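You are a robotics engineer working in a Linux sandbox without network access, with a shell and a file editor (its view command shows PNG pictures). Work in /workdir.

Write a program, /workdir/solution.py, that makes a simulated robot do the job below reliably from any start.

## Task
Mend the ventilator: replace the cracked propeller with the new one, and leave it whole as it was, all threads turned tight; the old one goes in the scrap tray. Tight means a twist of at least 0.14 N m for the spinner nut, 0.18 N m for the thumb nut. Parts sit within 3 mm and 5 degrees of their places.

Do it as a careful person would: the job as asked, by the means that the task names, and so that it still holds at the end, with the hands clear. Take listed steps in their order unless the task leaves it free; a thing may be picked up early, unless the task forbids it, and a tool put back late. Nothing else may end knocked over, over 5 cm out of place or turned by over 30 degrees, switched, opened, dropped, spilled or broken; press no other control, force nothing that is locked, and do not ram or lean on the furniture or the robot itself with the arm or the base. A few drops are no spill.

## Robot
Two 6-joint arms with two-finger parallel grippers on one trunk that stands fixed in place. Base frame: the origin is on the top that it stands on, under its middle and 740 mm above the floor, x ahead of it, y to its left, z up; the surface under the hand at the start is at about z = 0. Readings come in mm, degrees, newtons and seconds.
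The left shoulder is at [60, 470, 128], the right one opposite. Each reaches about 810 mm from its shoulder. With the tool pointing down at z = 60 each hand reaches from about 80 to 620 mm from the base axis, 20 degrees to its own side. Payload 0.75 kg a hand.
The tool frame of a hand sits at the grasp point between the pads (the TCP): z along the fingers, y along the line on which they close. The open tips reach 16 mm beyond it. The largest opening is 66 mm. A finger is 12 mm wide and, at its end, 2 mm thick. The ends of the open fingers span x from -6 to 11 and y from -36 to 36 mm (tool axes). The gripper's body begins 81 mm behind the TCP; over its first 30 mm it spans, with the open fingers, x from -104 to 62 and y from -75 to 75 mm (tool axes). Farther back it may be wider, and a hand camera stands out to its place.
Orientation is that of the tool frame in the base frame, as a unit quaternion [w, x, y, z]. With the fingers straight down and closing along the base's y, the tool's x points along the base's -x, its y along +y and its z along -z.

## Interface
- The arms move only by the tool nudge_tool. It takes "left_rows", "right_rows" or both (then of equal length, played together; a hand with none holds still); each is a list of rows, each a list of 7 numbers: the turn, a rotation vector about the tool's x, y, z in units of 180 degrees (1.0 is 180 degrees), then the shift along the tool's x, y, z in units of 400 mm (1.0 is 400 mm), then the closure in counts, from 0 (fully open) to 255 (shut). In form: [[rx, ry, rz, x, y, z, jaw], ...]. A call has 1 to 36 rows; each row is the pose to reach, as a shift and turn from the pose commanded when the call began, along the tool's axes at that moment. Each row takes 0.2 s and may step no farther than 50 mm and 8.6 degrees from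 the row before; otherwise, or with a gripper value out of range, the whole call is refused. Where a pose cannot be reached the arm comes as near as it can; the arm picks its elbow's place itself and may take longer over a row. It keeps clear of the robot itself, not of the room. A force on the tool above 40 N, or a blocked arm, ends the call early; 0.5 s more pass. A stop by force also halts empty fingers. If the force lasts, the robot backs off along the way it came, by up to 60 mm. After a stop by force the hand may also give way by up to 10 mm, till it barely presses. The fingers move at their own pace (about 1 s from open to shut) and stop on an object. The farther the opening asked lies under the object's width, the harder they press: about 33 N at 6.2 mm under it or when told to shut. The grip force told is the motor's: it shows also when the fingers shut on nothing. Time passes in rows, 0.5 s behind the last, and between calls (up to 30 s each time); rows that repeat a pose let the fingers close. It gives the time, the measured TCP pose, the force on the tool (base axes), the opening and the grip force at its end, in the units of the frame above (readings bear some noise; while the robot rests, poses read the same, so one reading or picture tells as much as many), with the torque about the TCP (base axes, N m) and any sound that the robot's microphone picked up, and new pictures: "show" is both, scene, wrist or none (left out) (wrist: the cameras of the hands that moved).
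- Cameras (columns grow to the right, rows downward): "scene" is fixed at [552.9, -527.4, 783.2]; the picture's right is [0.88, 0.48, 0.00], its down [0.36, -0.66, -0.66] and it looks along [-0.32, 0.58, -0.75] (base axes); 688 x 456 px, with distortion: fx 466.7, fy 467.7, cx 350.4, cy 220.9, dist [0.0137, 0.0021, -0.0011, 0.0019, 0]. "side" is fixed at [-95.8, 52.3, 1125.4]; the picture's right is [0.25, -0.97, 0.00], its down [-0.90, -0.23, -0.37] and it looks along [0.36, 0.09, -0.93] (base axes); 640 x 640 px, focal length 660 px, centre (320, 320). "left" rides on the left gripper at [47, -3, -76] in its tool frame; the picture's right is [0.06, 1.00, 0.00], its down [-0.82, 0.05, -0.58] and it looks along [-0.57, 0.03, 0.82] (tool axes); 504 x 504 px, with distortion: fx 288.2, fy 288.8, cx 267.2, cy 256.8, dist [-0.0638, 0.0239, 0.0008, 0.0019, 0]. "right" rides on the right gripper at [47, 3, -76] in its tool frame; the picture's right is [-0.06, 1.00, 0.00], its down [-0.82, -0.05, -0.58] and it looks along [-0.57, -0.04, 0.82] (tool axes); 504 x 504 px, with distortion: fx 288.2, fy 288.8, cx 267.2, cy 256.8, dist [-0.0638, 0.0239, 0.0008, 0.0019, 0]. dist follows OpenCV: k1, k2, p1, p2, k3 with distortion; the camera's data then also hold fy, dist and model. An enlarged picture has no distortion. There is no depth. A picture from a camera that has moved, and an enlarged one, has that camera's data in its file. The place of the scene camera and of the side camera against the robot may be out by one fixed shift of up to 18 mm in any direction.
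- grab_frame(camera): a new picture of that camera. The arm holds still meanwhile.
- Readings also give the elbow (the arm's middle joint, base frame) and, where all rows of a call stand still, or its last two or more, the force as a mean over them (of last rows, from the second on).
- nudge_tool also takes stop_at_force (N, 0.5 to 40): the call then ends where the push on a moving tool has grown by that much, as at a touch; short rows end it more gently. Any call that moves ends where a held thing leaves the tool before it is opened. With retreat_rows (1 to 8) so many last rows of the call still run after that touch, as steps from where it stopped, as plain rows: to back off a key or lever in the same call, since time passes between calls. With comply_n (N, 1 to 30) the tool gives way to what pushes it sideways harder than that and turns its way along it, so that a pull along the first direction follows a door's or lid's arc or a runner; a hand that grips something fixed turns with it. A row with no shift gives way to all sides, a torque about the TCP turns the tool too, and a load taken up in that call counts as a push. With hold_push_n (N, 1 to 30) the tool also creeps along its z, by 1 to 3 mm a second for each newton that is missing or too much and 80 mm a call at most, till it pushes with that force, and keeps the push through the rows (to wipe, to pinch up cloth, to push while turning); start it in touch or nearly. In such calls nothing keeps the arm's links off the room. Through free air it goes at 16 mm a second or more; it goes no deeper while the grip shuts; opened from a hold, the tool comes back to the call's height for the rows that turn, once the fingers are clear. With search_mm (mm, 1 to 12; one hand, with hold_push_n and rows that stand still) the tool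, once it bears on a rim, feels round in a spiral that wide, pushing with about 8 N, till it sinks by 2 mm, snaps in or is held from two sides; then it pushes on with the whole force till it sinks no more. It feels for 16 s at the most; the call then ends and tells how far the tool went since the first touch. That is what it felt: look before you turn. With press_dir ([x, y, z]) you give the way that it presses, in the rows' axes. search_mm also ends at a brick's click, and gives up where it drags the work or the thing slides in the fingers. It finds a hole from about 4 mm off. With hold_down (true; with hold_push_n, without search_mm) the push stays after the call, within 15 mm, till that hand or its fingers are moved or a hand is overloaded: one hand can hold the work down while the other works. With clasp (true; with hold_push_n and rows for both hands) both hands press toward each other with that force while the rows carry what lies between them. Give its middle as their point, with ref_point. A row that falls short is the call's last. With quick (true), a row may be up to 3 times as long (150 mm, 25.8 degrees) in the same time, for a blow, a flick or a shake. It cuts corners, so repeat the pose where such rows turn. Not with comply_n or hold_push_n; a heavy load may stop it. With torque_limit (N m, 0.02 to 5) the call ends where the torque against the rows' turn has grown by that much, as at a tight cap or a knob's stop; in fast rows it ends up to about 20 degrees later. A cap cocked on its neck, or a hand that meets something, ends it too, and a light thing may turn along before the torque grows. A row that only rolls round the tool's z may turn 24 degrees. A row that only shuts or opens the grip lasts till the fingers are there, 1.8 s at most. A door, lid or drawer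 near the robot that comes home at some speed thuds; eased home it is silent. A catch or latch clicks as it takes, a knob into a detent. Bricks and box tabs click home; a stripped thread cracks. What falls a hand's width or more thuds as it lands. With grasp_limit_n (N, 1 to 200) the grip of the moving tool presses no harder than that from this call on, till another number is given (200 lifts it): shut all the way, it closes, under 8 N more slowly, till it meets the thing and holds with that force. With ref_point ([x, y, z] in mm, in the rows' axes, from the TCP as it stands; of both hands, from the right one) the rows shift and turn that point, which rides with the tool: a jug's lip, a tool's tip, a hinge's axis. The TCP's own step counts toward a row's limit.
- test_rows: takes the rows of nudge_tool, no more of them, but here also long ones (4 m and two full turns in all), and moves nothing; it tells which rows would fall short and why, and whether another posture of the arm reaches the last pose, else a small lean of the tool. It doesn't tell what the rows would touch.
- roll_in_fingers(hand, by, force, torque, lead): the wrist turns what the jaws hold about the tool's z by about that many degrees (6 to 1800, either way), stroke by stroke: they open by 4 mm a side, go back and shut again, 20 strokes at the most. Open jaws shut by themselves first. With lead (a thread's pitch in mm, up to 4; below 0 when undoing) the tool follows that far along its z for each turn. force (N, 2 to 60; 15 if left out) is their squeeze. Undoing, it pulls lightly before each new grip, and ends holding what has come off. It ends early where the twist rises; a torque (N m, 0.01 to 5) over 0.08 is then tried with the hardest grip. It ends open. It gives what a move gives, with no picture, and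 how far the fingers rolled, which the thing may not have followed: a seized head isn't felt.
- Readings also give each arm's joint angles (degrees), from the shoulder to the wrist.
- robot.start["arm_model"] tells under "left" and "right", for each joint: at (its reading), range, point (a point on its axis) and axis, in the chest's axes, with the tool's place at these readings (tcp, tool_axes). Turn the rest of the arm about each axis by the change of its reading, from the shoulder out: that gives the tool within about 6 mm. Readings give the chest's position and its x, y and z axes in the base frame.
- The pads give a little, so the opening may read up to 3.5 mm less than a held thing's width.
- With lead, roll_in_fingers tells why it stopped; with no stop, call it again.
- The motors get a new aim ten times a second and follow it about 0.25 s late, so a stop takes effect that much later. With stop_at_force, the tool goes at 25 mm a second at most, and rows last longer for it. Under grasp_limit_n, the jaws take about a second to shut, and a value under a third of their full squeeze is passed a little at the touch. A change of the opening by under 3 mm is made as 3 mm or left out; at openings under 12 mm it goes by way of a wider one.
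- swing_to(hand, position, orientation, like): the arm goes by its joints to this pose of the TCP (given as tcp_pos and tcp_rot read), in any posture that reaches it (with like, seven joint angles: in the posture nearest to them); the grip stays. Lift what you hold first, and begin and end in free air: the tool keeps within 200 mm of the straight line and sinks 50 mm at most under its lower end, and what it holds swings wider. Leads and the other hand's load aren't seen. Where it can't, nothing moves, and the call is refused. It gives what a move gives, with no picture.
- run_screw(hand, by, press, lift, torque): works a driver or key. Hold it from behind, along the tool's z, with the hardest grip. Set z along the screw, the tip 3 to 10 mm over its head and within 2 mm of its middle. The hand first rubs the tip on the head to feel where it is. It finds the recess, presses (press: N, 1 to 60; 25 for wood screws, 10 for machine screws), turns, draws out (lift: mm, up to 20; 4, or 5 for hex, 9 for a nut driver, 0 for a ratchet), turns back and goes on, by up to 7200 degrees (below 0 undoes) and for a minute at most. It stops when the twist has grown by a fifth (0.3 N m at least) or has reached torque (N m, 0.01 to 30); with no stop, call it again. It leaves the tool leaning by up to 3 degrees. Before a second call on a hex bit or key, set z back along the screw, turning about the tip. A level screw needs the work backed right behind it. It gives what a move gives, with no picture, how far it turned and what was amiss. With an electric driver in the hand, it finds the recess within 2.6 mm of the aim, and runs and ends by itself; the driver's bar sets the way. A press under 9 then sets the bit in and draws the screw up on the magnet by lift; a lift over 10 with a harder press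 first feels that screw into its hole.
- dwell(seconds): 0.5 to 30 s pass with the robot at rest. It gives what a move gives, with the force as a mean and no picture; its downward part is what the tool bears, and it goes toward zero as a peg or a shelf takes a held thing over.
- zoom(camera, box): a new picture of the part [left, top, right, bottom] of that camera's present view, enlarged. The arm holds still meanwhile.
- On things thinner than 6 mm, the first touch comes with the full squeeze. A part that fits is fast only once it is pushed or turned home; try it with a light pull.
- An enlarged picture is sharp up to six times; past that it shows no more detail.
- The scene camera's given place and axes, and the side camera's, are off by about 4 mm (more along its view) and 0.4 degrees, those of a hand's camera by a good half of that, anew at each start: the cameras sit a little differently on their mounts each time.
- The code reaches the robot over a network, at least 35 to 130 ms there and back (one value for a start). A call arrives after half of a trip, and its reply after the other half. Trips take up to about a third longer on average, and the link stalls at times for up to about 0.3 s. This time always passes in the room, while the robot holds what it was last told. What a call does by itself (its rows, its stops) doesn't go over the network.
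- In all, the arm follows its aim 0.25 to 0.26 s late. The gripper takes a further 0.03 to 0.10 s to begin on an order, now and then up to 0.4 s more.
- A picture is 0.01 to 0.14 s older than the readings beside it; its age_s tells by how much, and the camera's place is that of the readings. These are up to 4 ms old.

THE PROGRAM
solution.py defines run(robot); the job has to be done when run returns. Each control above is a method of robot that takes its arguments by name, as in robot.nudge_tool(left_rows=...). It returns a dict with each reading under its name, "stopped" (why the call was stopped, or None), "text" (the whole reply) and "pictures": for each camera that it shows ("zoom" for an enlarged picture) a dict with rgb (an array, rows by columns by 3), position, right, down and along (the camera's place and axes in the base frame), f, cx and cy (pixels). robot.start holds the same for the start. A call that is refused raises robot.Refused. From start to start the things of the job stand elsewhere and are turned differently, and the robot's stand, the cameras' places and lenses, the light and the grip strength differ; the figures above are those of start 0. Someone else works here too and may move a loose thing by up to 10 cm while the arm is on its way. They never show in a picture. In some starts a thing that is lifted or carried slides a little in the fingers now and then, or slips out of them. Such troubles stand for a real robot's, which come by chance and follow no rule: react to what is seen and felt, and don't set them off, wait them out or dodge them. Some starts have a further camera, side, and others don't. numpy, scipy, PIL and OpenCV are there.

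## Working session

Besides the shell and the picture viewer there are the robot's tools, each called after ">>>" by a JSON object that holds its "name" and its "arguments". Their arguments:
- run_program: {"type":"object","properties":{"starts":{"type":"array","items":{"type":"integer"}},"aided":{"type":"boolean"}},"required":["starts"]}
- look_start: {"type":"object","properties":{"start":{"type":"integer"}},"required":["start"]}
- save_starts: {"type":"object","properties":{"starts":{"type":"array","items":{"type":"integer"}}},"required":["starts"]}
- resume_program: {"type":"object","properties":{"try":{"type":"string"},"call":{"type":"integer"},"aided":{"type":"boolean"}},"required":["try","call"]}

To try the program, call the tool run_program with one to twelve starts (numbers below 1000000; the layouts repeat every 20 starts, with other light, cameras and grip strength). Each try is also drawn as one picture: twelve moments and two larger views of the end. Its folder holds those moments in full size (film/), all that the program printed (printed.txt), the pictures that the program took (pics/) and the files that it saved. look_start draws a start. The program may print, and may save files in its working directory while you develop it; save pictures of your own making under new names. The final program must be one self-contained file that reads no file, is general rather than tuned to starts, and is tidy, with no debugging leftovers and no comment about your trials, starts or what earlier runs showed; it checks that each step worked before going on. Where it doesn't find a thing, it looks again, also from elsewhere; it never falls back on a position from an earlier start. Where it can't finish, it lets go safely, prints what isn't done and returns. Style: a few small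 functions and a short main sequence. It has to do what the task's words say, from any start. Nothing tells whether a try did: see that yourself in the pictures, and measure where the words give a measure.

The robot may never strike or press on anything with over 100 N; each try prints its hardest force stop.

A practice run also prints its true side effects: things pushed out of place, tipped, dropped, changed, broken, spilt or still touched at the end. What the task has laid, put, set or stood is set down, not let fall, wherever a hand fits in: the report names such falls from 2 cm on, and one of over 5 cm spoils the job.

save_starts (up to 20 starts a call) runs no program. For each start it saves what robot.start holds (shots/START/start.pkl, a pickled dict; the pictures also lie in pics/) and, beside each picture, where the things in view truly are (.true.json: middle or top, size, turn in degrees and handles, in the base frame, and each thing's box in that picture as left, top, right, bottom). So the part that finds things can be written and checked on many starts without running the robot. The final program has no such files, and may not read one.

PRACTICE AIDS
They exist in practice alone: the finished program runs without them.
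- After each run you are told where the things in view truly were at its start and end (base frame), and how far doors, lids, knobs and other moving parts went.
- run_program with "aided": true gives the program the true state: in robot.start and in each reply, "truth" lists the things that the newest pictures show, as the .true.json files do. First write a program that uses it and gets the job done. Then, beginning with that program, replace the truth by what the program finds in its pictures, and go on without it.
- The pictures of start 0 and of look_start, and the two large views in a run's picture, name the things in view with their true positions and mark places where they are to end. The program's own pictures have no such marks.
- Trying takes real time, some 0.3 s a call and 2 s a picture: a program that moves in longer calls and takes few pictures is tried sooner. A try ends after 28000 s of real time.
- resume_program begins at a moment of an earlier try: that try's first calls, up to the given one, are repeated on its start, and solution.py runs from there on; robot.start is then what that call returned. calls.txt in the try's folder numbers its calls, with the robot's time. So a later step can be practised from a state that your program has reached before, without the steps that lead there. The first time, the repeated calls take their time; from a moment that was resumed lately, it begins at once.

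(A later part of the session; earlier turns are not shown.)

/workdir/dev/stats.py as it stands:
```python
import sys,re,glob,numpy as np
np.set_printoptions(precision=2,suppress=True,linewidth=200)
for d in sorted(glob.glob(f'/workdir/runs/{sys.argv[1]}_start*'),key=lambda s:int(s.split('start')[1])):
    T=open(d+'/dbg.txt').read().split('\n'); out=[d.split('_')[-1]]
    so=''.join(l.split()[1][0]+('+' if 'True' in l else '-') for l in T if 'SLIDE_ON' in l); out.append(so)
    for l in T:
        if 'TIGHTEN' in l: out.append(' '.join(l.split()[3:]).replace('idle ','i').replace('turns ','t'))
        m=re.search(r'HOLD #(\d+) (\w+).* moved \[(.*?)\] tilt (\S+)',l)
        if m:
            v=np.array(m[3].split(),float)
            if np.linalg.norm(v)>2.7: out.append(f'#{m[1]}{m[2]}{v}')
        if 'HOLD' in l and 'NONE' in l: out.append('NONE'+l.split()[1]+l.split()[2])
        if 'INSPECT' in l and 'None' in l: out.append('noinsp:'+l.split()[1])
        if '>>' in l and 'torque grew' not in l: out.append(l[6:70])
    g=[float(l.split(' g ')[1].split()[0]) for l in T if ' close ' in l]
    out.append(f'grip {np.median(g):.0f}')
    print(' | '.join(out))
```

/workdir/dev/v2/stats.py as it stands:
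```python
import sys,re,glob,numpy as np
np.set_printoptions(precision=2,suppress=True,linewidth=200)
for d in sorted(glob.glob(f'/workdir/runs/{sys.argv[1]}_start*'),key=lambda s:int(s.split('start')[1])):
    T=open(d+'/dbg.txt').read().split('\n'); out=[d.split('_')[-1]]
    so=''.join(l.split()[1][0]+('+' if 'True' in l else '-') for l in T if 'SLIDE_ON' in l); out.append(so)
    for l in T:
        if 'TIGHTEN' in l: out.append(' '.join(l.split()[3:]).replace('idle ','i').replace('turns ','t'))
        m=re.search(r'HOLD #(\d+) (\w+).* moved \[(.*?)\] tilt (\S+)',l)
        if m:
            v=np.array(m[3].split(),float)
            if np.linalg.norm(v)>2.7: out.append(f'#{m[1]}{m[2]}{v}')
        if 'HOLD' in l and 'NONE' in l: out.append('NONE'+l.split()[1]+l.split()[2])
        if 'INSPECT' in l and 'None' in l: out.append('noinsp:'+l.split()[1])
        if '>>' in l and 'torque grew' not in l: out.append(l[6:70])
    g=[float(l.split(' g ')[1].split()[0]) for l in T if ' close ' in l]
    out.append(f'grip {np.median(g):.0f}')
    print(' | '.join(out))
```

>>> {"name": "run_program", "arguments": {"starts": [212,213,214,215,216,217,218,219,228,230,236,210]}}

```text
start 212: the program ran to its end; ended at 786 s after 433 calls; force stops 0; side effects: none; picture: runs/054_start212/film.png
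truly, at the start (base frame, mm): propeller middle [188.0, -45.0, 16.0], turned -70.0 degrees; louvre panel middle [407.0, 100.0, 105.0], turned -90.0 degrees; spinner nut middle [420.0, 100.0, 83.0], turned -90.0 degrees; thumb nut middle [313.0, 100.0, 100.0], turned -90.0 degrees; cracked propeller middle [421.0, 100.0, 54.0], turned -90.0 degrees; scrap tray top [520.0, -150.0, 4.0], turned -90.0 degrees; scrap tray middle [520.0, -150.0, 15.0], turned -90.0 degrees; fan leaflet middle [701.0, 286.0, 133.0], turned -87.0 degrees
truly, at the end (base frame, mm): propeller middle [421.0, 100.0, 54.0], turned -85.0 degrees; louvre panel middle [407.0, 101.0, 105.0], turned -90.0 degrees; spinner nut middle [420.0, 100.0, 83.0], turned -68.0 degrees; thumb nut middle [313.0, 100.0, 100.0], turned -94.0 degrees; cracked propeller middle [520.0, -149.0, 20.0], turned -112.0 degrees; scrap tray top [520.0, -150.0, 4.0], turned -90.0 degrees
DONE 786.3

start 213: the program ran to its end; ended at 803 s after 452 calls; force stops 0; side effects: none; picture: runs/054_start213/film.png
truly, at the start (base frame, mm): propeller middle [156.0, -215.0, 16.0], turned 114.0 degrees; louvre panel middle [307.0, 0.0, 105.0], turned -90.0 degrees; spinner nut middle [320.0, 0.0, 83.0], turned -90.0 degrees; thumb nut middle [213.0, 0.0, 100.0], turned -90.0 degrees; cracked propeller middle [321.0, 0.0, 54.0], turned -90.0 degrees; scrap tray top [420.0, -250.0, 4.0], turned -90.0 degrees; scrap tray middle [420.0, -250.0, 15.0], turned -90.0 degrees; fan leaflet middle [562.0, 349.0, 133.0], turned -93.0 degrees
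truly, at the end (base frame, mm): propeller middle [319.0, 0.0, 54.0], turned 104.0 degrees; louvre panel middle [307.0, 0.0, 105.0], turned -90.0 degrees; spinner nut middle [320.0, 0.0, 83.0], turned -72.0 degrees; thumb nut middle [213.0, 0.0, 100.0], turned -95.0 degrees; cracked propeller middle [421.0, -249.0, 20.0], turned -119.0 degrees; scrap tray top [420.0, -250.0, 4.0], turned -90.0 degrees; scrap tray middle [420.0, -250.0, 15.0], turned -90.0 degrees; fan leaflet middle [562.0, 349.0, 133.0], turned -93.0 degrees
TROUBLE the louvre panel slipped out of the fingers
TROUBLE the louvre panel slipped out of the fingers
DONE 803.3

start 214: the program ran to its end; ended at 803 s after 439 calls; force stops 0; side effects: none; picture: runs/054_start214/film.png
truly, at the start (base frame, mm): propeller middle [263.0, -132.0, 16.0], turned -94.0 degrees; louvre panel middle [357.0, 100.0, 105.0], turned -90.0 degrees; spinner nut middle [370.0, 100.0, 83.0], turned -90.0 degrees; thumb nut middle [263.0, 100.0, 100.0], turned -90.0 degrees; cracked propeller middle [371.0, 100.0, 54.0], turned -90.0 degrees; scrap tray top [470.0, -150.0, 4.0], turned -90.0 degrees; scrap tray middle [470.0, -150.0, 15.0], turned -90.0 degrees; fan leaflet middle [613.0, 349.0, 133.0], turned -82.0 degrees
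truly, at the end (base frame, mm): propeller middle [371.0, 99.0, 54.0], turned -90.0 degrees; louvre panel middle [357.0, 101.0, 105.0], turned -90.0 degrees; spinner nut middle [370.0, 100.0, 83.0], turned -71.0 degrees; thumb nut middle [263.0, 100.0, 100.0], turned -86.0 degrees; cracked propeller middle [472.0, -152.0, 20.0], turned -113.0 degrees; scrap tray top [470.0, -150.0, 4.0], turned -90.0 degrees; scrap tray middle [470.0, -150.0, 15.0], turned -90.0 degrees
TROUBLE the louvre panel slipped out of the fingers
DONE 803.4

start 215: the program ran to its end; ended at 778 s after 447 calls; force stops 0; side effects: none; picture: runs/054_start215/film.png
truly, at the start (base frame, mm): propeller middle [143.0, -168.0, 16.0], turned -25.0 degrees; louvre panel middle [257.0, 50.0, 105.0], turned -90.0 degrees; spinner nut middle [270.0, 50.0, 83.0], turned -90.0 degrees; thumb nut middle [163.0, 50.0, 100.0], turned -90.0 degrees; cracked propeller middle [271.0, 50.0, 54.0], turned -90.0 degrees; scrap tray top [370.0, -200.0, 4.0], turned -90.0 degrees; scrap tray middle [370.0, -200.0, 15.0], turned -90.0 degrees; fan leaflet middle [520.0, 423.0, 133.0], turned -98.0 degrees
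truly, at the end (base frame, mm): propeller middle [271.0, 51.0, 54.0], turned -32.0 degrees; louvre panel middle [257.0, 49.0, 105.0], turned -90.0 degrees; spinner nut middle [270.0, 50.0, 83.0], turned -55.0 degrees; thumb nut middle [163.0, 50.0, 100.0], turned -111.0 degrees; cracked propeller middle [373.0, -200.0, 20.0], turned -117.0 degrees; scrap tray top [370.0, -200.0, 4.0], turned -90.0 degrees; scrap tray middle [370.0, -200.0, 15.0], turned -90.0 degrees; fan leaflet middle [520.0, 423.0, 133.0], turned -98.0 degrees
DONE 777.9

start 216: the program ran to its end; ended at 1180 s after 648 calls; force stops 0; side effects: none; picture: runs/054_start216/film.png
truly, at the start (base frame, mm): propeller middle [171.0, -41.0, 16.0], turned 64.0 degrees; louvre panel middle [407.0, 50.0, 105.0], turned -90.0 degrees; spinner nut middle [420.0, 50.0, 83.0], turned -90.0 degrees; thumb nut middle [313.0, 50.0, 100.0], turned -90.0 degrees; cracked propeller middle [421.0, 50.0, 54.0], turned -90.0 degrees; scrap tray top [520.0, -200.0, 4.0], turned -90.0 degrees; scrap tray middle [520.0, -200.0, 15.0], turned -90.0 degrees; fan leaflet middle [587.0, 439.0, 133.0], turned -76.0 degrees
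truly, at the end (base frame, mm): propeller middle [420.0, 51.0, 54.0], turned 44.0 degrees; louvre panel middle [407.0, 51.0, 105.0], turned -90.0 degrees; spinner nut middle [420.0, 50.0, 83.0], turned -76.0 degrees; thumb nut middle [313.0, 50.0, 100.0], turned -94.0 degrees; cracked propeller middle [523.0, -200.0, 20.0], turned -115.0 degrees; scrap tray top [520.0, -200.0, 4.0], turned -90.0 degrees; scrap tray middle [520.0, -200.0, 15.0], turned -90.0 degrees
TROUBLE the thumb nut does not stay where it is seen
TROUBLE the thumb nut does not stay where it is seen
TROUBLE the thumb nut does not stay where it is seen
TROUBLE the thumb nut does not stay where it is seen
DONE 1179.5

start 217: the program ran to its end; ended at 799 s after 440 calls; force stops 0; side effects: none; picture: runs/054_start217/film.png
truly, at the start (base frame, mm): propeller middle [170.0, -67.0, 16.0], turned -140.0 degrees; louvre panel middle [357.0, 100.0, 105.0], turned -90.0 degrees; spinner nut middle [370.0, 100.0, 83.0], turned -90.0 degrees; thumb nut middle [263.0, 100.0, 100.0], turned -90.0 degrees; cracked propeller middle [371.0, 100.0, 54.0], turned -90.0 degrees; scrap tray top [470.0, -150.0, 4.0], turned -90.0 degrees; scrap tray middle [470.0, -150.0, 15.0], turned -90.0 degrees; fan leaflet middle [627.0, 336.0, 133.0], turned -80.0 degrees
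truly, at the end (base frame, mm): propeller middle [370.0, 99.0, 54.0], turned -153.0 degrees; louvre panel middle [357.0, 101.0, 105.0], turned -90.0 degrees; spinner nut middle [370.0, 100.0, 83.0], turned -65.0 degrees; thumb nut middle [263.0, 100.0, 100.0], turned -93.0 degrees; cracked propeller middle [471.0, -151.0, 20.0], turned -112.0 degrees; scrap tray top [470.0, -150.0, 4.0], turned -90.0 degrees; scrap tray middle [470.0, -150.0, 15.0], turned -90.0 degrees
DONE 799.2

start 218: the program ran to its end; ended at 845 s after 473 calls; force stops 0; side effects: none; picture: runs/054_start218/film.png
truly, at the start (base frame, mm): propeller middle [174.0, -264.0, 16.0], turned -163.0 degrees; louvre panel middle [307.0, 0.0, 105.0], turned -90.0 degrees; spinner nut middle [320.0, 0.0, 83.0], turned -90.0 degrees; thumb nut middle [213.0, 0.0, 100.0], turned -90.0 degrees; cracked propeller middle [321.0, 0.0, 54.0], turned -90.0 degrees; scrap tray top [420.0, -250.0, 4.0], turned -90.0 degrees; fan leaflet middle [536.0, 371.0, 133.0], turned -72.0 degrees; scrap tray middle [420.0, -250.0, 15.0], turned -90.0 degrees
truly, at the end (base frame, mm): propeller middle [320.0, -1.0, 54.0], turned -162.0 degrees; louvre panel middle [308.0, -1.0, 105.0], turned -90.0 degrees; spinner nut middle [320.0, 0.0, 83.0], turned -61.0 degrees; thumb nut middle [213.0, 0.0, 100.0], turned -70.0 degrees; cracked propeller middle [422.0, -250.0, 20.0], turned -119.0 degrees; scrap tray top [420.0, -250.0, 4.0], turned -90.0 degrees; scrap tray middle [420.0, -250.0, 15.0], turned -90.0 degrees; fan leaflet middle [536.0, 371.0, 133.0], turned -72.0 degrees
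DONE 844.8

start 219: the program ran to its end; ended at 749 s after 420 calls; force stops 0; side effects: none; picture: runs/054_start219/film.png
truly, at the start (base frame, mm): propeller middle [73.0, -250.0, 16.0], turned 146.0 degrees; louvre panel middle [257.0, 0.0, 105.0], turned -90.0 degrees; spinner nut middle [270.0, 0.0, 83.0], turned -90.0 degrees; thumb nut middle [163.0, 0.0, 100.0], turned -90.0 degrees; cracked propeller middle [271.0, 0.0, 54.0], turned -90.0 degrees; scrap tray top [370.0, -250.0, 4.0], turned -90.0 degrees; scrap tray middle [370.0, -250.0, 15.0], turned -90.0 degrees; fan leaflet middle [478.0, 345.0, 133.0], turned -78.0 degrees
truly, at the end (base frame, mm): propeller middle [269.0, -1.0, 54.0], turned 125.0 degrees; louvre panel middle [257.0, 1.0, 105.0], turned -90.0 degrees; spinner nut middle [270.0, 0.0, 83.0], turned -47.0 degrees; thumb nut middle [163.0, 0.0, 100.0], turned -93.0 degrees; cracked propeller middle [373.0, -250.0, 20.0], turned -120.0 degrees; scrap tray top [370.0, -250.0, 4.0], turned -90.0 degrees; scrap tray middle [370.0, -250.0, 15.0], turned -90.0 degrees; fan leaflet middle [478.0, 345.0, 133.0], turned -78.0 degrees
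DONE 749.0

start 228: the program ran to its end; ended at 912 s after 520 calls; force stops 0; side effects: none; picture: runs/054_start228/film.png
truly, at the start (base frame, mm): propeller middle [207.0, -90.0, 16.0], turned 56.0 degrees; louvre panel middle [407.0, 50.0, 105.0], turned -90.0 degrees; spinner nut middle [420.0, 50.0, 83.0], turned -90.0 degrees; thumb nut middle [313.0, 50.0, 100.0], turned -90.0 degrees; cracked propeller middle [421.0, 50.0, 54.0], turned -90.0 degrees; scrap tray top [520.0, -200.0, 4.0], turned -90.0 degrees; scrap tray middle [520.0, -200.0, 15.0], turned -90.0 degrees
truly, at the end (base frame, mm): propeller middle [419.0, 51.0, 54.0], turned 43.0 degrees; louvre panel middle [408.0, 49.0, 105.0], turned -90.0 degrees; spinner nut middle [420.0, 50.0, 83.0], turned -82.0 degrees; thumb nut middle [313.0, 50.0, 100.0], turned -94.0 degrees; cracked propeller middle [520.0, -201.0, 20.0], turned 167.0 degrees; scrap tray top [520.0, -200.0, 4.0], turned -90.0 degrees; scrap tray middle [520.0, -200.0, 15.0], turned -90.0 degrees
TROUBLE the cracked propeller slipped out of the fingers
DONE 911.7

start 230: the program ran to its end; ended at 779 s after 441 calls; force stops 0; side effects: none; picture: runs/054_start230/film.png
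truly, at the start (base frame, mm): propeller middle [174.0, -65.0, 16.0], turned 84.0 degrees; louvre panel middle [407.0, 50.0, 105.0], turned -90.0 degrees; spinner nut middle [420.0, 50.0, 83.0], turned -90.0 degrees; thumb nut middle [313.0, 50.0, 100.0], turned -90.0 degrees; cracked propeller middle [421.0, 50.0, 54.0], turned -90.0 degrees; scrap tray top [520.0, -200.0, 4.0], turned -90.0 degrees; scrap tray middle [520.0, -200.0, 15.0], turned -90.0 degrees
truly, at the end (base frame, mm): propeller middle [419.0, 52.0, 54.0], turned 55.0 degrees; louvre panel middle [407.0, 51.0, 105.0], turned -90.0 degrees; spinner nut middle [420.0, 50.0, 83.0], turned -73.0 degrees; thumb nut middle [313.0, 50.0, 100.0], turned -77.0 degrees; cracked propeller middle [520.0, -200.0, 20.0], turned -114.0 degrees; scrap tray top [520.0, -200.0, 4.0], turned -90.0 degrees; scrap tray middle [520.0, -200.0, 15.0], turned -90.0 degrees
DONE 778.8

start 236: the program ran to its end; ended at 763 s after 433 calls; force stops 0; side effects: none; picture: runs/054_start236/film.png
truly, at the start (base frame, mm): propeller middle [171.0, -41.0, 16.0], turned 64.0 degrees; louvre panel middle [407.0, 50.0, 105.0], turned -90.0 degrees; spinner nut middle [420.0, 50.0, 83.0], turned -90.0 degrees; thumb nut middle [313.0, 50.0, 100.0], turned -90.0 degrees; cracked propeller middle [421.0, 50.0, 54.0], turned -90.0 degrees; scrap tray top [520.0, -200.0, 4.0], turned -90.0 degrees; scrap tray middle [520.0, -200.0, 15.0], turned -90.0 degrees
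truly, at the end (base frame, mm): propeller middle [420.0, 52.0, 54.0], turned 44.0 degrees; louvre panel middle [407.0, 51.0, 105.0], turned -90.0 degrees; spinner nut middle [420.0, 50.0, 83.0], turned -68.0 degrees; thumb nut middle [313.0, 50.0, 100.0], turned -83.0 degrees; cracked propeller middle [522.0, -200.0, 20.0], turned -115.0 degrees; scrap tray top [520.0, -200.0, 4.0], turned -90.0 degrees; scrap tray middle [520.0, -200.0, 15.0], turned -90.0 degrees
DONE 763.3

start 210: the program ran to its end; ended at 828 s after 458 calls; force stops 0; side effects: none; picture: runs/054_start210/film.png
truly, at the start (base frame, mm): propeller middle [174.0, -65.0, 16.0], turned 84.0 degrees; louvre panel middle [407.0, 50.0, 105.0], turned -90.0 degrees; spinner nut middle [420.0, 50.0, 83.0], turned -90.0 degrees; thumb nut middle [313.0, 50.0, 100.0], turned -90.0 degrees; cracked propeller middle [421.0, 50.0, 54.0], turned -90.0 degrees; scrap tray top [520.0, -200.0, 4.0], turned -90.0 degrees; scrap tray middle [520.0, -200.0, 15.0], turned -90.0 degrees
truly, at the end (base frame, mm): propeller middle [419.0, 52.0, 54.0], turned 64.0 degrees; louvre panel middle [407.0, 51.0, 105.0], turned -90.0 degrees; spinner nut middle [420.0, 50.0, 83.0], turned -66.0 degrees; thumb nut middle [313.0, 50.0, 100.0], turned -99.0 degrees; cracked propeller middle [520.0, -198.0, 20.0], turned -99.0 degrees; scrap tray top [520.0, -200.0, 4.0], turned -90.0 degrees; scrap tray middle [520.0, -200.0, 15.0], turned -90.0 degrees
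DONE 828.3
```

```bash
cd /workdir; python3 dev/stats.py 053; python3 dev/stats.py 054; for s in 213 214 228; do echo == $s; grep -B6 -A12 "slipped" runs/054_start$s/dbg.txt | cut -c1-160; done
```

```text
start200 | n+s+l+t+ | NONE#19spinner | stopped in row 6 (right hand): the held thing left the tool; the | noinsp:new | True i0.0 t0.03 | True i0.035 t-0.17 | grip 33
start201 | n+s+l+t+ | True i0.01 t0.04 | NONE#44louvre | True i0.03 t-0.04 | grip 33
start202 | n+s+l+t+ | True i0.03 t0.02 | True i0.05 t-0.11 | grip 33
start203 | n+s+l+t+ | True i0.03 t0.03 | True i0.05 t-0.11 | grip 33
start204 | n+s+l+t+ | #18louvre[ 4.11 -0.09 -0.46] | True i0.04 t-0.0 | True i0.01 t-0.11 | grip 33
start205 | n+s+l+t+ | True i0.02 t0.02 | True i0.03 t-0.1 | grip 33
start206 | n+s+l+t-t+ | NONE#19spinner | True i0.02 t0.01 | #52thumb[ 0.24  0.06 -2.77] | True i0.02 t-0.12 | grip 32
start207 | n+s+l+t+ | True i0.02 t0.03 | True i0.035 t-0.14 | grip 33
start208 | n+s+l+t+ | NONE#23cracked | True i0.01 t-0.01 | True i0.05 t-0.12 | grip 33
start209 | n+s+l+t+ | NONE#17louvre | #18louvre[ 3.3   0.15 -1.17] | True i0.05 t-0.01 | #43louvre[-0.94  0.21 -4.01] | True i0.03 t-0.11 | grip 33
start210 | n+s+ | stopped in row 9 (left hand): the held thing left the tool; the  | True i0.03 t-0.02 | grip 30
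start211 | n+s+l+t+ | #18louvre[ 0.31 -0.14 -6.78] | True i0.04 t0.03 | True i0.035 t-0.14 | grip 33
start210 | n-n+s+l+t+ | True i0.05 t0.04 | #44louvre[ 0.28  0.12 -9.14] | True i0.035 t-0.14 | grip 30
start212 | n+s+l+t+ | True i0.03 t0.03 | True i0.04 t-0.12 | grip 33
start213 | n+s+l+t+ | True i0.05 t0.03 | stopped in row 6 (left hand): the held thing left the tool; the  | noinsp:louvre | stopped in row 4 (left hand): the held thing left the tool; the  | noinsp:louvre | True i0.02 t-0.11 | grip 33
start214 | n+s+l+t+ | NONE#17louvre | stopped in row 1 (left hand): the held thing left the tool; the  | #22louvre[ 0.15 -0.01 -4.88] | NONE#23spinner | True i0.02 t0.02 | True i0.04 t-0.08 | grip 31
start215 | n+s+l+t+ | True i0.03 t0.0 | True i0.03 t-0.15 | grip 33
start216 | n+s-s+l+t+ | True i0.03 t0.03 | noinsp:thumb | noinsp:thumb | noinsp:thumb | noinsp:thumb | True i0.04 t-0.1 | grip 33
start217 | n+s+l+t+ | True i0.05 t0.01 | NONE#44louvre | True i0.03 t-0.09 | grip 33
start218 | n+s+l+t-t-t+ | True i0.04 t-0.01 | True i0.02 t-0.13 | grip 33
start219 | n+s+l+t+ | NONE#18louvre | True i0.02 t0.02 | True i0.05 t-0.05 | grip 33
start228 | n-n-n-n-n-n-n+s+l+t+ | stopped in row 8 (right hand): the held thing left the tool; the | True i0.03 t-0.02 | True i0.045 t-0.13 | grip 33
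start230 | n+s+l+t+ | True i0.07 t0.03 | True i0.02 t-0.06 | grip 33
start236 | n+s+l+t+ | True i0.05 t0.04 | True i0.03 t-0.07 | grip 33
== 213
  l move t=549.0 c304 to [ 41.2  203.82  38.07] miss [0.38 0.16 0.66] rot [ 0.06 -0.13 -0.09] F [-0.9  1.4 -2. ] w 28.1 
  l trim c304 miss [0.38 0.16 0.66]
  l close louvre panel w 13.3 g 33.4 held [-5.96  0.02 38.57]
  l move t=552.0 c306 to [ 42.12 203.77  68.62] miss [-0.15 -0.6   0.51] rot [-0.08 -0.03  0.04] F [-0.7 -2.3 -1.7] w 13.3 
  HOLD #42 louvre panel moved [ 0.03 -0.08  0.08] tilt 0.1 at [ 48.06 203.08  30.66] 
   >> stopped in row 6 (left hand): the held thing left the tool; the commanded pose is now the measured one
TROUBLE the louvre panel slipped out of the fingers
CHECKPOINT 6_0t call 308
  l move t=558.3 c312 to [ 42.29 205.86 161.18] miss [ 2.05  2.57 -2.61] rot [ 0.47  0.72 -1.56] F [-0.6 -6.9  1.9] w 32.9 
  l move t=563.8 c314 to [300.8   -7.79 158.  ] miss [ 3.51  5.18 -0.89] rot [ 0.36  1.28 -1.64] F [-3.5  6.3 -2. ] w 66.0 
   find #44 PANEL NONE
  l move t=566.1 c316 to [300.8   -7.79 183.  ] miss [ 3.49  2.48 -0.98] rot [ 0.24  0.32 -1.69] F [-5.2 12.7 -6.2] w 66.0 
   find #45 PANEL NONE
  INSPECT louvre panel None
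  l move t=572.4 c319 to [ 47.64 232.49 200.  ] miss [ 0.8   3.29 -0.09] rot [-0.44  0.09 -1.5 ] F [ 0.5  1.8 -1. ] w 66.0 
   find #46 PANEL [ 48.98 198.13  -0.19] rot [ 0.03  0.24 -0.33] moved [ 2.89 -4.4  -0.19] hits 422 0.97
  l move t=578.4 c321 to [ 41.98 198.17 160.  ] miss [ 0.51 -0.16 -0.09] rot [-0.38  0.04 -1.12] F [ 0.4 -1.4 -0.2] w 66.0 
  l move t=580.3 c322 to [ 41.98 198.17 108.  ] miss [ 0.02  1.31 -0.09] rot [ 0.31  0.11 -0.5 ] F [-1.7  0.5 -1. ] w 66.0 
   find #47 PANEL [ 48.98 197.9   -0.08] rot [ 0.12  0.06 -0.43] moved [-0.   -0.23 -0.08] hits 309 0.93
--
  l move t=586.3 c327 to [ 41.86 197.8   38.37] miss [ 0.18 -0.17 -0.68] rot [ 0.01 -0.18  0.04] F [-0.6 -0.7 -0.6] w 28.1 
  l trim c327 miss [ 0.18 -0.17 -0.68]
  l close louvre panel w 13.3 g 32.6 held [-7.06  0.18 37.43]
  l move t=589.2 c329 to [ 41.74 197.62  67.79] miss [ 0.84  0.8  -1.84] rot [ 0.27  0.02 -0.08] F [ 0.5  0.3 -3.5] w 13.3 
  HOLD #49 louvre panel moved [ 0.03 -0.26 -0.1 ] tilt 0.2 at [ 49.67 198.48  28.43] 
   >> stopped in row 4 (left hand): the held thing left the tool; the commanded pose is now the measured one
TROUBLE the louvre panel slipped out of the fingers
CHECKPOINT 6_1t call 331
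  l move t=595.4 c335 to [ 42.85 198.96 160.  ] miss [-0.24  0.2  -0.45] rot [-0.14  0.04 -0.45] F [-0.8 -1.2  0. ] w 32.9 
  l move t=600.7 c337 to [300.8   -7.79 158.  ] miss [ 0.06 -0.53 -0.48] rot [ 0.22  0.38 -0.22] F [-6.3 13.2 -4.9] w 66.0 
   find #51 PANEL NONE
  l move t=602.9 c339 to [300.8   -7.79 183.  ] miss [-0.04 -1.1  -2.36] rot [0.16 0.36 0.01] F [-4.7  8.3 -3.3] w 66.0 
   find #52 PANEL NONE
  INSPECT louvre panel None
  l move t=609.2 c342 to [ 51.18 228.9  200.  ] miss [ 0.17  0.66 -1.1 ] rot [-0.51 -0.16 -0.05] F [ 0.8 -1.6 -0.4] w 66.0 
   find #53 PANEL [ 49.36 202.69  -0.27] rot [ 0.02  0.24 -0.45] moved [-0.72  3.77 -0.27] hits 433 0.99
  l move t=615.0 c344 to [ 42.36 202.75 160.  ] miss [1.25 0.18 1.73] rot [-0.75 -0.21 -0.19] F [ 0.   0.2 -0.3] w 66.0 
  l move t=617.0 c345 to [ 42.36 202.75 108.  ] miss [-0.29  0.34  1.53] rot [-0.43  0.01  0.31] F [0.5 0.7 1.2] w 66.0 
   find #54 PANEL [ 49.82 202.43  -0.04] rot [ 0.08  0.06 -0.43] moved [ 0.45 -0.27 -0.04] hits 315 0.95
== 214
  l move t=177.8 c91 to [369.95 108.59 122.91] miss [-0.79 -0.53  1.02] rot [ 0.08  0.1  -0.12] F [-0.7  0.3  0.6] w 28.1 
  l trim c94 miss [-0.41 -0.32  0.85]
  l close louvre panel w 13.3 g 31.1 held [-7.56 -0.12 38.93]
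  l move t=185.2 c96 to [369.44 108.57 156.94] miss [ 0.71  0.35 -7.22] rot [0.7  0.49 0.27] F [-3.7  1.7 -3.2] w 10.8 
  HOLD #17 louvre panel NONE 
   >> stopped in row 1 (left hand): the held thing left the tool; the commanded pose is now the measured one
TROUBLE the louvre panel slipped out of the fingers
CHECKPOINT 1_0t call 98
  l move t=190.6 c102 to [370.56 108.82 160.  ] miss [ 0.02 -0.4  -0.99] rot [-0.04  0.09  0.02] F [ 1.6 -2.2  0.2] w 33.1 
  l move t=193.4 c104 to [369.88 108.69 158.  ] miss [ 0.46 -0.28 -1.8 ] rot [ 0.1  -0.    0.06] F [ 4.  -4.4  1.2] w 65.9 
   find #19 PANEL [377.34 109.08  84.8 ] rot [ 0.1  -0.02  0.99] moved [ 0.46  0.28 -0.2 ] hits 210 0.85
  INSPECT louvre panel [ 0.46  0.28 -0.2 ] tilt 0.1 hits 210 0.85
  l move t=196.5 c107 to [369.88 108.69 158.  ] miss [ 0.08 -0.69  0.78] rot [-0.06 -0.    0.05] F [ 3.8 -3.   2.1] w 65.9 
   find #20 PANEL [377.02 108.87  84.96] rot [ 0.09 -0.02  0.97] moved [ 0.14  0.07 -0.04] hits 205 0.83
  INSPECT louvre panel [ 0.14  0.07 -0.04] tilt 0.1 hits 205 0.83
  l move t=200.9 c110 to [370.01 108.69 122.95] miss [0.09 0.52 2.46] rot [-0.29 -0.11 -0.01] F [-0.1  0.7  0.1] w 28.1 
  l move t=202.5 c111 to [370.01 108.69 122.95] miss [0.12 0.09 1.6 ] rot [-0.05 -0.16 -0.05] F [-0.5  1.7 -0.8] w 28.1 
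  l move t=204.2 c112 to [370.01 108.69 122.95] miss [-0.39 -0.01  0.16] rot [-0.07  0.08  0.  ] F [-0.5  2.  -0.2] w 28.1 
  l trim c112 miss [-0.39 -0.01  0.16]
== 228
   find #22 OLD_PROPELLER [427.65  44.76  38.27] rot [-0.28 -0.16 11.63] moved [ 1.42 -0.04  0.27] hits 131 0.66
  INSPECT cracked propeller [ 1.42 -0.04  0.27] tilt 0.3 hits 131 0.66
  r move t=341.2 c180 to [426.63  43.59  77.25] miss [0.01 0.53 0.2 ] rot [ 0.06 -0.05 -0.43] F [2.9 4.4 0.7] w 52.9 
  r trim c180 miss [0.03 0.54 0.2 ]
  r close cracked propeller w 35.1 g 32.9 held [16.92 -0.4  34.8 ]
   >> stopped in row 8 (right hand): the held thing left the tool; the commanded pose is now the measured one
TROUBLE the cracked propeller slipped out of the fingers
CHECKPOINT 3_0t call 182
  r move t=349.8 c186 to [424.71  41.84 152.32] miss [-0.78 -0.19 -6.04] rot [-0.49  0.39  0.06] F [1.8 2.5 0.3] w 57.4 
  r move t=352.6 c188 to [415.78  30.11 107.88] miss [-0.23  0.12 -7.41] rot [-0.29  0.27  0.14] F [ 2.   3.5 -1.3] w 65.9 
   find #24 OLD_PROPELLER [427.7   45.47  38.  ] rot [-0.17 -0.14  4.56] moved [ 1.47  0.66 -0.  ] hits 125 0.64
  INSPECT cracked propeller [ 1.47  0.66 -0.  ] tilt 0.2 hits 125 0.64
  l move t=354.8 c190 to [154.35 315.59 250.  ] miss [ 0.07  1.86 -0.65] rot [ 0.11 -0.29  0.05] F [ 0.1  0.3 -1.7] w 44.8 
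  r move t=357.6 c192 to [415.46  30.18 160.  ] miss [-0.42  0.12 -2.37] rot [-0.22  0.14  0.08] F [ 1.8  3.4 -0.7] w 65.9 
  r move t=361.3 c193 to [ 497.8 -221.2  215. ] miss [-1.96 -1.22  8.27] rot [ 1.22 -0.65  0.16] F [4.7 2.9 4. ] w 65.9 
   find #25 TRAY [ 524.31 -207.1    -1.55] rot [-0.14  0.12  0.07] moved [ 0.43 -0.72 -1.55] hits 105 0.95
  r move t=366.4 c196 to [415.78  30.11 160.  ] miss [-0.39  0.03  6.79] rot [ 0.16 -0.84 -0.02] F [-3.6 -5.6 -1.6] w 65.9 
  r move t=368.4 c197 to [415.78  30.11 107.88] miss [-0.5   0.9   0.63] rot [-0.01 -0.1   0.2 ] F [0.9 0.2 0.4] w 65.9 
   find #26 OLD_PROPELLER [427.58  45.5   38.03] rot [-0.25  0.06 76.53] moved [1.34 0.7  0.03] hits 138 0.70
```

```bash
cd /workdir; sed -n '/STEP 7/,$p' runs/054_start216/dbg.txt | grep -E "find|TROUBLE|HOLD" | cut -c1-160 | head -60
```

```text
   find #46 THUMB_NUT [322.82 233.45  -0.  ] rot [ -0.    -0.   -44.63] moved [ 0.29  1.5  -0.  ] hits 73 0.75
   find #47 THUMB_NUT [323.11 231.78  -0.  ] rot [  0.     0.   -44.63] moved [ 0.28 -1.67 -0.  ] hits 79 0.85
   find #48 THUMB_NUT NONE
   find #49 THUMB_NUT [282.12 193.69  20.  ] rot [ 68.35 166.52  -0.  ] moved [-40.98 -38.08  20.  ] hits 64 0.67
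   find #50 THUMB_NUT [281.04 194.65  -0.  ] rot [  0.    -0.   135.37] moved [-1.08  0.96 -0.  ] hits 94 0.94
   find #51 THUMB_NUT [281.4  193.68  -0.  ] rot [  0.    -0.   135.37] moved [ 0.36 -0.97  0.  ] hits 86 0.97
   find #52 THUMB_NUT [280.94 194.76  -0.  ] rot [  0.    -0.   135.37] moved [-0.46  1.08 -0.  ] hits 98 1.00
   find #53 THUMB_NUT [281.52 193.44  -0.  ] rot [  0.    -0.   135.37] moved [ 0.58 -1.32  0.  ] hits 87 0.98
TROUBLE the thumb nut does not stay where it is seen
   find #57 THUMB_NUT [281.59 195.31  -0.  ] rot [ -0.     0.   135.37] moved [0.07 1.87 0.  ] hits 71 0.73
   find #58 THUMB_NUT [281.52 194.3   -0.  ] rot [  0.    -0.   135.37] moved [-0.06 -1.01 -0.  ] hits 91 0.95
   find #59 THUMB_NUT [281.3  193.76  -0.  ] rot [  0.     0.   135.37] moved [-0.23 -0.55 -0.  ] hits 87 0.94
   find #60 THUMB_NUT [281.16 194.85  -0.  ] rot [  0.    -0.   135.37] moved [-0.14  1.09 -0.  ] hits 100 1.00
   find #61 THUMB_NUT [281.25 193.76  -0.  ] rot [ -0.    -0.   135.37] moved [ 0.1  -1.09  0.  ] hits 82 0.93
   find #62 THUMB_NUT [281.24 194.66  -0.  ] rot [ -0.    -0.   135.37] moved [-0.02  0.89 -0.  ] hits 94 0.97
   find #63 THUMB_NUT [281.03 193.77  -0.  ] rot [ -0.    -0.   135.37] moved [-0.2  -0.89 -0.  ] hits 86 0.97
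TROUBLE the thumb nut does not stay where it is seen
   find #67 THUMB_NUT [281.49 195.25  -0.  ] rot [ -0.     0.   135.37] moved [0.45 1.48 0.  ] hits 73 0.75
   find #68 THUMB_NUT [281.57 193.91  -0.  ] rot [ -0.    -0.   135.37] moved [ 0.08 -1.33 -0.  ] hits 79 0.86
   find #69 THUMB_NUT [280.91 194.88  -0.  ] rot [  0.    -0.   135.37] moved [-0.66  0.97 -0.  ] hits 90 0.97
   find #70 THUMB_NUT [281.33 193.8   -0.  ] rot [  0.    -0.   135.37] moved [ 0.42 -1.08  0.  ] hits 87 0.95
   find #71 THUMB_NUT [281.04 194.58  -0.  ] rot [ -0.    -0.   135.37] moved [-0.29  0.78  0.  ] hits 100 0.99
   find #72 THUMB_NUT [281.33 193.83  -0.  ] rot [ -0.    -0.   135.37] moved [ 0.29 -0.74 -0.  ] hits 89 0.97
   find #73 THUMB_NUT [280.87 194.52  -0.  ] rot [  0.    -0.   135.37] moved [-0.46  0.68  0.  ] hits 93 1.00
TROUBLE the thumb nut does not stay where it is seen
   find #77 THUMB_NUT [281.69 195.37  -0.  ] rot [ -0.     0.   135.37] moved [0.82 0.85 0.  ] hits 79 0.81
   find #78 THUMB_NUT [281.27 193.96  -0.  ] rot [  0.    -0.   135.37] moved [-0.42 -1.41 -0.  ] hits 78 0.84
   find #79 THUMB_NUT [281.28 193.68  -0.  ] rot [ -0.    -0.   135.37] moved [ 0.01 -0.28 -0.  ] hits 88 0.96
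   find #80 THUMB_NUT [281.15 194.7   -0.  ] rot [  0.    -0.   135.37] moved [-0.13  1.01  0.  ] hits 93 1.00
   find #81 THUMB_NUT [281.29 193.8   -0.  ] rot [  0.    -0.   135.37] moved [ 0.13 -0.9  -0.  ] hits 88 0.99
   find #82 THUMB_NUT [280.83 194.59  -0.  ] rot [  0.    -0.   135.37] moved [-0.46  0.79 -0.  ] hits 101 1.00
   find #83 THUMB_NUT [281.35 193.69  -0.  ] rot [  0.    -0.   135.37] moved [ 0.52 -0.91  0.  ] hits 91 0.95
TROUBLE the thumb nut does not stay where it is seen
   find #87 THUMB_NUT [281.34 195.62  -0.  ] rot [ -0.     0.   135.37] moved [-0.01  1.94  0.  ] hits 73 0.75
   find #88 THUMB_NUT [281.5  193.83  -0.  ] rot [  0.    -0.   135.37] moved [ 0.16 -1.79 -0.  ] hits 84 0.88
   find #89 THUMB_NUT [281.02 194.66  -0.  ] rot [ -0.    -0.   135.37] moved [-0.48  0.84 -0.  ] hits 100 0.99
   find #90 THUMB_NUT [281.37 193.91  -0.  ] rot [ -0.     0.   135.37] moved [ 0.34 -0.76  0.  ] hits 87 0.94
   find #91 THUMB_NUT [281.06 194.78  -0.  ] rot [ -0.    -0.   135.37] moved [-0.31  0.87 -0.  ] hits 94 0.96
   find #92 THUMB_NUT [281.44 194.03  -0.  ] rot [  0.    -0.   135.37] moved [ 0.38 -0.75  0.  ] hits 83 0.93
  HOLD #93 thumb nut moved [-0.58 -0.38 -0.18] tilt 0.3 at [282.46 192.29  27.89] 
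  HOLD #94 thumb nut moved [-0.36 -0.    0.6 ] tilt 0.2 at [313.13  53.16 124.54] 
```

```bash
cd /workdir; sed -n '/STEP 4/,/STEP 5/p' runs/054_start228/dbg.txt | grep -vE "r move.*(160\.|200\.)" | cut -c1-150 | head -80; grep "r error" runs/054_start228/dbg.txt | tail -1
```

```text
STEP 4 fit the new propeller
CHECKPOINT 4 call 221
   find #31 NEW_PROPELLER [213.44 -95.35   0.05] rot [-0.03 -0.21 13.58] moved [43.44 74.65  0.05] hits 225 0.97
   find #32 NEW_PROPELLER [214.16 -94.19   0.16] rot [-0.09 -0.31 13.37] moved [0.72 1.15 0.16] hits 191 0.91
  r move t=422.3 c230 to [ 208.05 -108.68   65.62] miss [ 0.51 -0.3   0.01] rot [-0.15  0.1  -0.02] F [-0.5 -1.2 -1.3] w 65.9 
   find #33 NEW_PROPELLER [214.19 -94.41  -0.07] rot [-0.37 -0.18 85.44] moved [ 0.03 -0.22 -0.23] hits 158 0.81
  r move t=426.0 c233 to [213.4  -95.83  38.9 ] miss [1.37 1.66 1.09] rot [-0.   -0.07  0.05] F [-1.5 -1.7 -1.5] w 52.9 
  r trim c239 miss [ 0.09 -0.44 -0.07]
  r close new propeller w 36.6 g 33.3 held [16.8   0.85 35.37]
  r move t=436.7 c241 to [214.15 -95.99  69.06] miss [ 0.51 -0.28 -2.33] rot [-0.24 -0.03 -0.14] F [-0.3  0.4 -1.7] w 36.6 
  HOLD #34 new propeller moved [ 1.07 -0.04 -0.08] tilt 0.6 at [215.79 -94.9   27.51] 
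  r move t=439.6 c243 to [214.67 -96.27 167.22] miss [-0.77  0.84 -1.4 ] rot [-0.21  0.05  0.27] F [1.  2.5 1.2] w 36.6 
  r move t=443.2 c244 to [426.49  44.1  167.22] miss [ 1.83 -1.19 -1.05] rot [-0.3   0.42 -0.08] F [2.5 2.8 1.7] w 36.6 
  r move t=444.8 c245 to [426.49  44.1  143.22] miss [ -0.37  -0.4  -12.  ] rot [-0.69  0.82  0.06] F [ 2.   2.1 -2.3] w 36.6 
  HOLD #35 new propeller moved [-0.03 -0.05 -0.03] tilt 1.2 at [426.62  44.58  91.95] 
  r move t=446.8 c247 to [426.46  44.13 127.25] miss [-0.36  0.19 -6.36] rot [-0.25  0.3   0.14] F [ 4.2  4.6 -1.3] w 36.6 
  r move t=448.4 c248 to [426.46  44.13 127.25] miss [-0.25 -0.53 -2.83] rot [-0.23  0.21 -0.11] F [5.6 8.3 1.3] w 36.6 
  r move t=450.1 c249 to [426.46  44.13 127.25] miss [-0.06  0.65 -0.12] rot [0.11 0.04 0.15] F [ 2.7  4.6 -0.2] w 36.6 
  r trim c254 miss [-0.16  0.18  0.67]
  r move t=459.8 c256 to [426.46  44.13 112.75] miss [ 0.37 -0.59 -0.65] rot [ 0.02 -0.15 -0.32] F [ 9.4 11.8  0.1] w 36.6 PRESS
  r move t=462.6 c257 to [426.46  44.13  73.28] miss [-0.04 -0.11  7.09] rot [ 0.36 -0.15 -0.2 ] F [ 0.3 -1.1  3. ] w 36.6 PRESS
  SLIDE_ON new propeller False [0.07 0.13 3.1 ]
  r move t=465.4 c258 to [426.46  44.13 133.25] miss [-0.78  0.35 -0.61] rot [0.06 0.03 0.12] F [2.7 3.8 0.1] w 36.6 
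  HOLD #36 new propeller moved [ 0.01 -0.02 -0.02] tilt 0.1 at [426.78  45.88  93.37] 
  r move t=467.4 c260 to [426.41  44.09 127.27] miss [-0.4  -0.78 -1.03] rot [-0.16  0.1  -0.17] F [-3.5 -4.5 -3.9] w 36.6 
  r trim c261 miss [ 0.13 -0.16  1.18]
  r move t=472.2 c263 to [426.41  44.09 112.77] miss [0.96 1.11 8.75] rot [ 0.66 -0.63 -0.12] F [ 6.8 10.8  2.4] w 36.6 PRESS
  SLIDE_ON new propeller False [ 1.39  1.55 44.26]
  r move t=474.1 c264 to [426.41  44.09 133.27] miss [-0.73  1.02  3.98] rot [ 0.3  -0.11  0.22] F [ 0.   1.1 -0.9] w 36.6 
  HOLD #37 new propeller moved [-0.    0.02 -0.02] tilt 0.4 at [426.92  46.75  97.97] 
  r move t=476.2 c266 to [427.47  44.69 127.29] miss [ 1.03 -0.33  5.09] rot [ 0.56 -0.39 -0.  ] F [-1.2 -0.9 -1. ] w 36.6 
  r move t=477.8 c267 to [427.47  44.69 127.29] miss [ 0.43 -0.22  1.77] rot [ 0.24 -0.18  0.05] F [5.3 7.  1.2] w 36.6 
  r move t=479.5 c268 to [427.47  44.69 127.29] miss [-0.41 -0.57  0.85] rot [-0.29  0.01  0.07] F [-0.1  0.5 -0.6] w 36.6 
  r trim c269 miss [0.26 0.28 1.26]
  r move t=484.4 c271 to [427.47  44.69 112.79] miss [0.55 1.24 8.69] rot [ 0.72 -0.27 -0.1 ] F [ 5.9 10.5  3.9] w 36.6 PRESS
  SLIDE_ON new propeller False [ 1.78  2.33 44.18]
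  r move t=486.2 c272 to [426.43  44.09 133.29] miss [0.22 0.59 0.09] rot [ 0.01 -0.04 -0.13] F [-1.9 -1.4 -1.4] w 36.6 
  HOLD #38 new propeller moved [-0.   -0.03  0.02] tilt 0.1 at [427.83  46.07  94.1 ] 
  r move t=488.2 c274 to [426.41  45.26 127.27] miss [-0.6   0.24  0.27] rot [0.05 0.11 0.14] F [2.3 2.7 0.5] w 36.6 
  r trim c278 miss [-0.05  0.14  1.47]
  r move t=496.7 c280 to [426.41  45.26 112.77] miss [1.06 2.73 8.67] rot [ 0.88 -0.68 -0.17] F [6.8 9.4 4.2] w 36.6 PRESS
  SLIDE_ON new propeller False [ 1.53  4.53 44.18]
  r move t=498.7 c281 to [426.41  44.06 133.27] miss [ 0.11  1.54 -2.71] rot [ 0.19 -0.01 -0.2 ] F [ 0.9  2.3 -1.3] w 36.6 
  HOLD #39 new propeller moved [ 0.01 -0.03 -0.  ] tilt 0.1 at [427.71  47.14  91.29] 
  r move t=500.6 c283 to [425.35  44.65 127.27] miss [ 0.33  0.29 -0.41] rot [ 0.1  -0.19  0.18] F [ 2.   2.  -0.6] w 36.6 
  r trim c287 miss [-0.29 -0.1   0.99]
  r move t=509.1 c289 to [425.35  44.65 112.77] miss [0.71 1.33 8.54] rot [ 0.58 -0.44 -0.11] F [ 7.4 10.8  3.4] w 36.6 PRESS
  SLIDE_ON new propeller False [-0.03  2.32 44.04]
  r move t=510.9 c290 to [426.39  44.05 133.27] miss [-0.62  0.16 -0.71] rot [ 0.05  0.09 -0.22] F [-3.8 -4.8 -2.9] w 36.6 
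  HOLD #40 new propeller moved [-0.01 -0.01  0.02] tilt 0.1 at [426.89  45.68  93.3 ] 
  r move t=512.9 c292 to [425.38  43.43 127.25] miss [ 0.46  0.59 -0.97] rot [ 0.06 -0.18 -0.11] F [-1.8 -3.8 -3. ] w 36.6 
  r trim c294 miss [0.25 0.1  0.59]
  r move t=518.9 c296 to [425.38  43.43 112.75] miss [1.16 1.81 8.62] rot [ 0.75 -0.47  0.2 ] F [ 8.5 10.9  2.5] w 36.6 PRESS
  SLIDE_ON new propeller False [ 0.44  1.73 44.13]
  r move t=520.7 c297 to [426.42  44.03 133.25] miss [0.14 0.48 0.5 ] rot [ 0.06 -0.1  -0.08] F [-2.2 -2.3 -2.2] w 36.6 
  HOLD #41 new propeller moved [-0.   -0.02 -0.01] tilt 0.1 at [427.79  46.    94.5 ] 
  r move t=522.7 c299 to [426.39  42.87 127.26] miss [ 0.2   0.73 -0.24] rot [ 0.1   0.19 -0.05] F [5.3 8.6 0.7] w 36.6 
  r trim c305 miss [ 1.   -0.62 -1.12]
  r move t=533.4 c307 to [426.39  42.87 112.76] miss [-0.14 -0.23 -0.41] rot [-0.21 -0.    0.24] F [ 6.8  9.2 -0.6] w 36.6 PRESS
  r move t=536.2 c308 to [426.39  44.07  73.29] miss [ 0.47 -0.37  3.99] rot [ 0.11 -0.15 -0.06] F [-0.4 -0.9  7.9] w 36.6 PRESS
  SLIDE_ON new propeller True [ 0.57 -0.29  0.  ]
  r move t=540.3 c311 to [426.78  43.2  112.87] miss [0.1  0.74 1.28] rot [ 0.09  0.09 -0.01] F [5.3 7.9 1.2] w 52.5 
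  r move t=547.1 c315 to [417.06  30.93 107.91] miss [-0.45  0.39 -0.01] rot [-0.05 -0.02  0.08] F [-0.2 -0.5 -1.3] w 65.9 
   find #42 NEW_PROPELLER [427.38  44.84  37.87] rot [-0.35 -0.08 72.52] moved [-0.2  -0.67 -0.16] hits 154 0.79
  INSPECT new propeller [-0.2  -0.67 -0.16] tilt 0.3 hits 154 0.79
  r move t=554.7 c318 to [ 172.43 -314.31  250.  ] miss [-3.95 -4.67  3.96] rot [ 1.6  -1.18  0.17] F [-0.2 -0.9  0.9] w 65.9 
STEP 5 screw the spinner nut on
  r error [ 0.    0.05  0.1  -1.84 -1.08 -1.04] rise -0.90 fan [426.24  44.8    0.  ] 0.16
```

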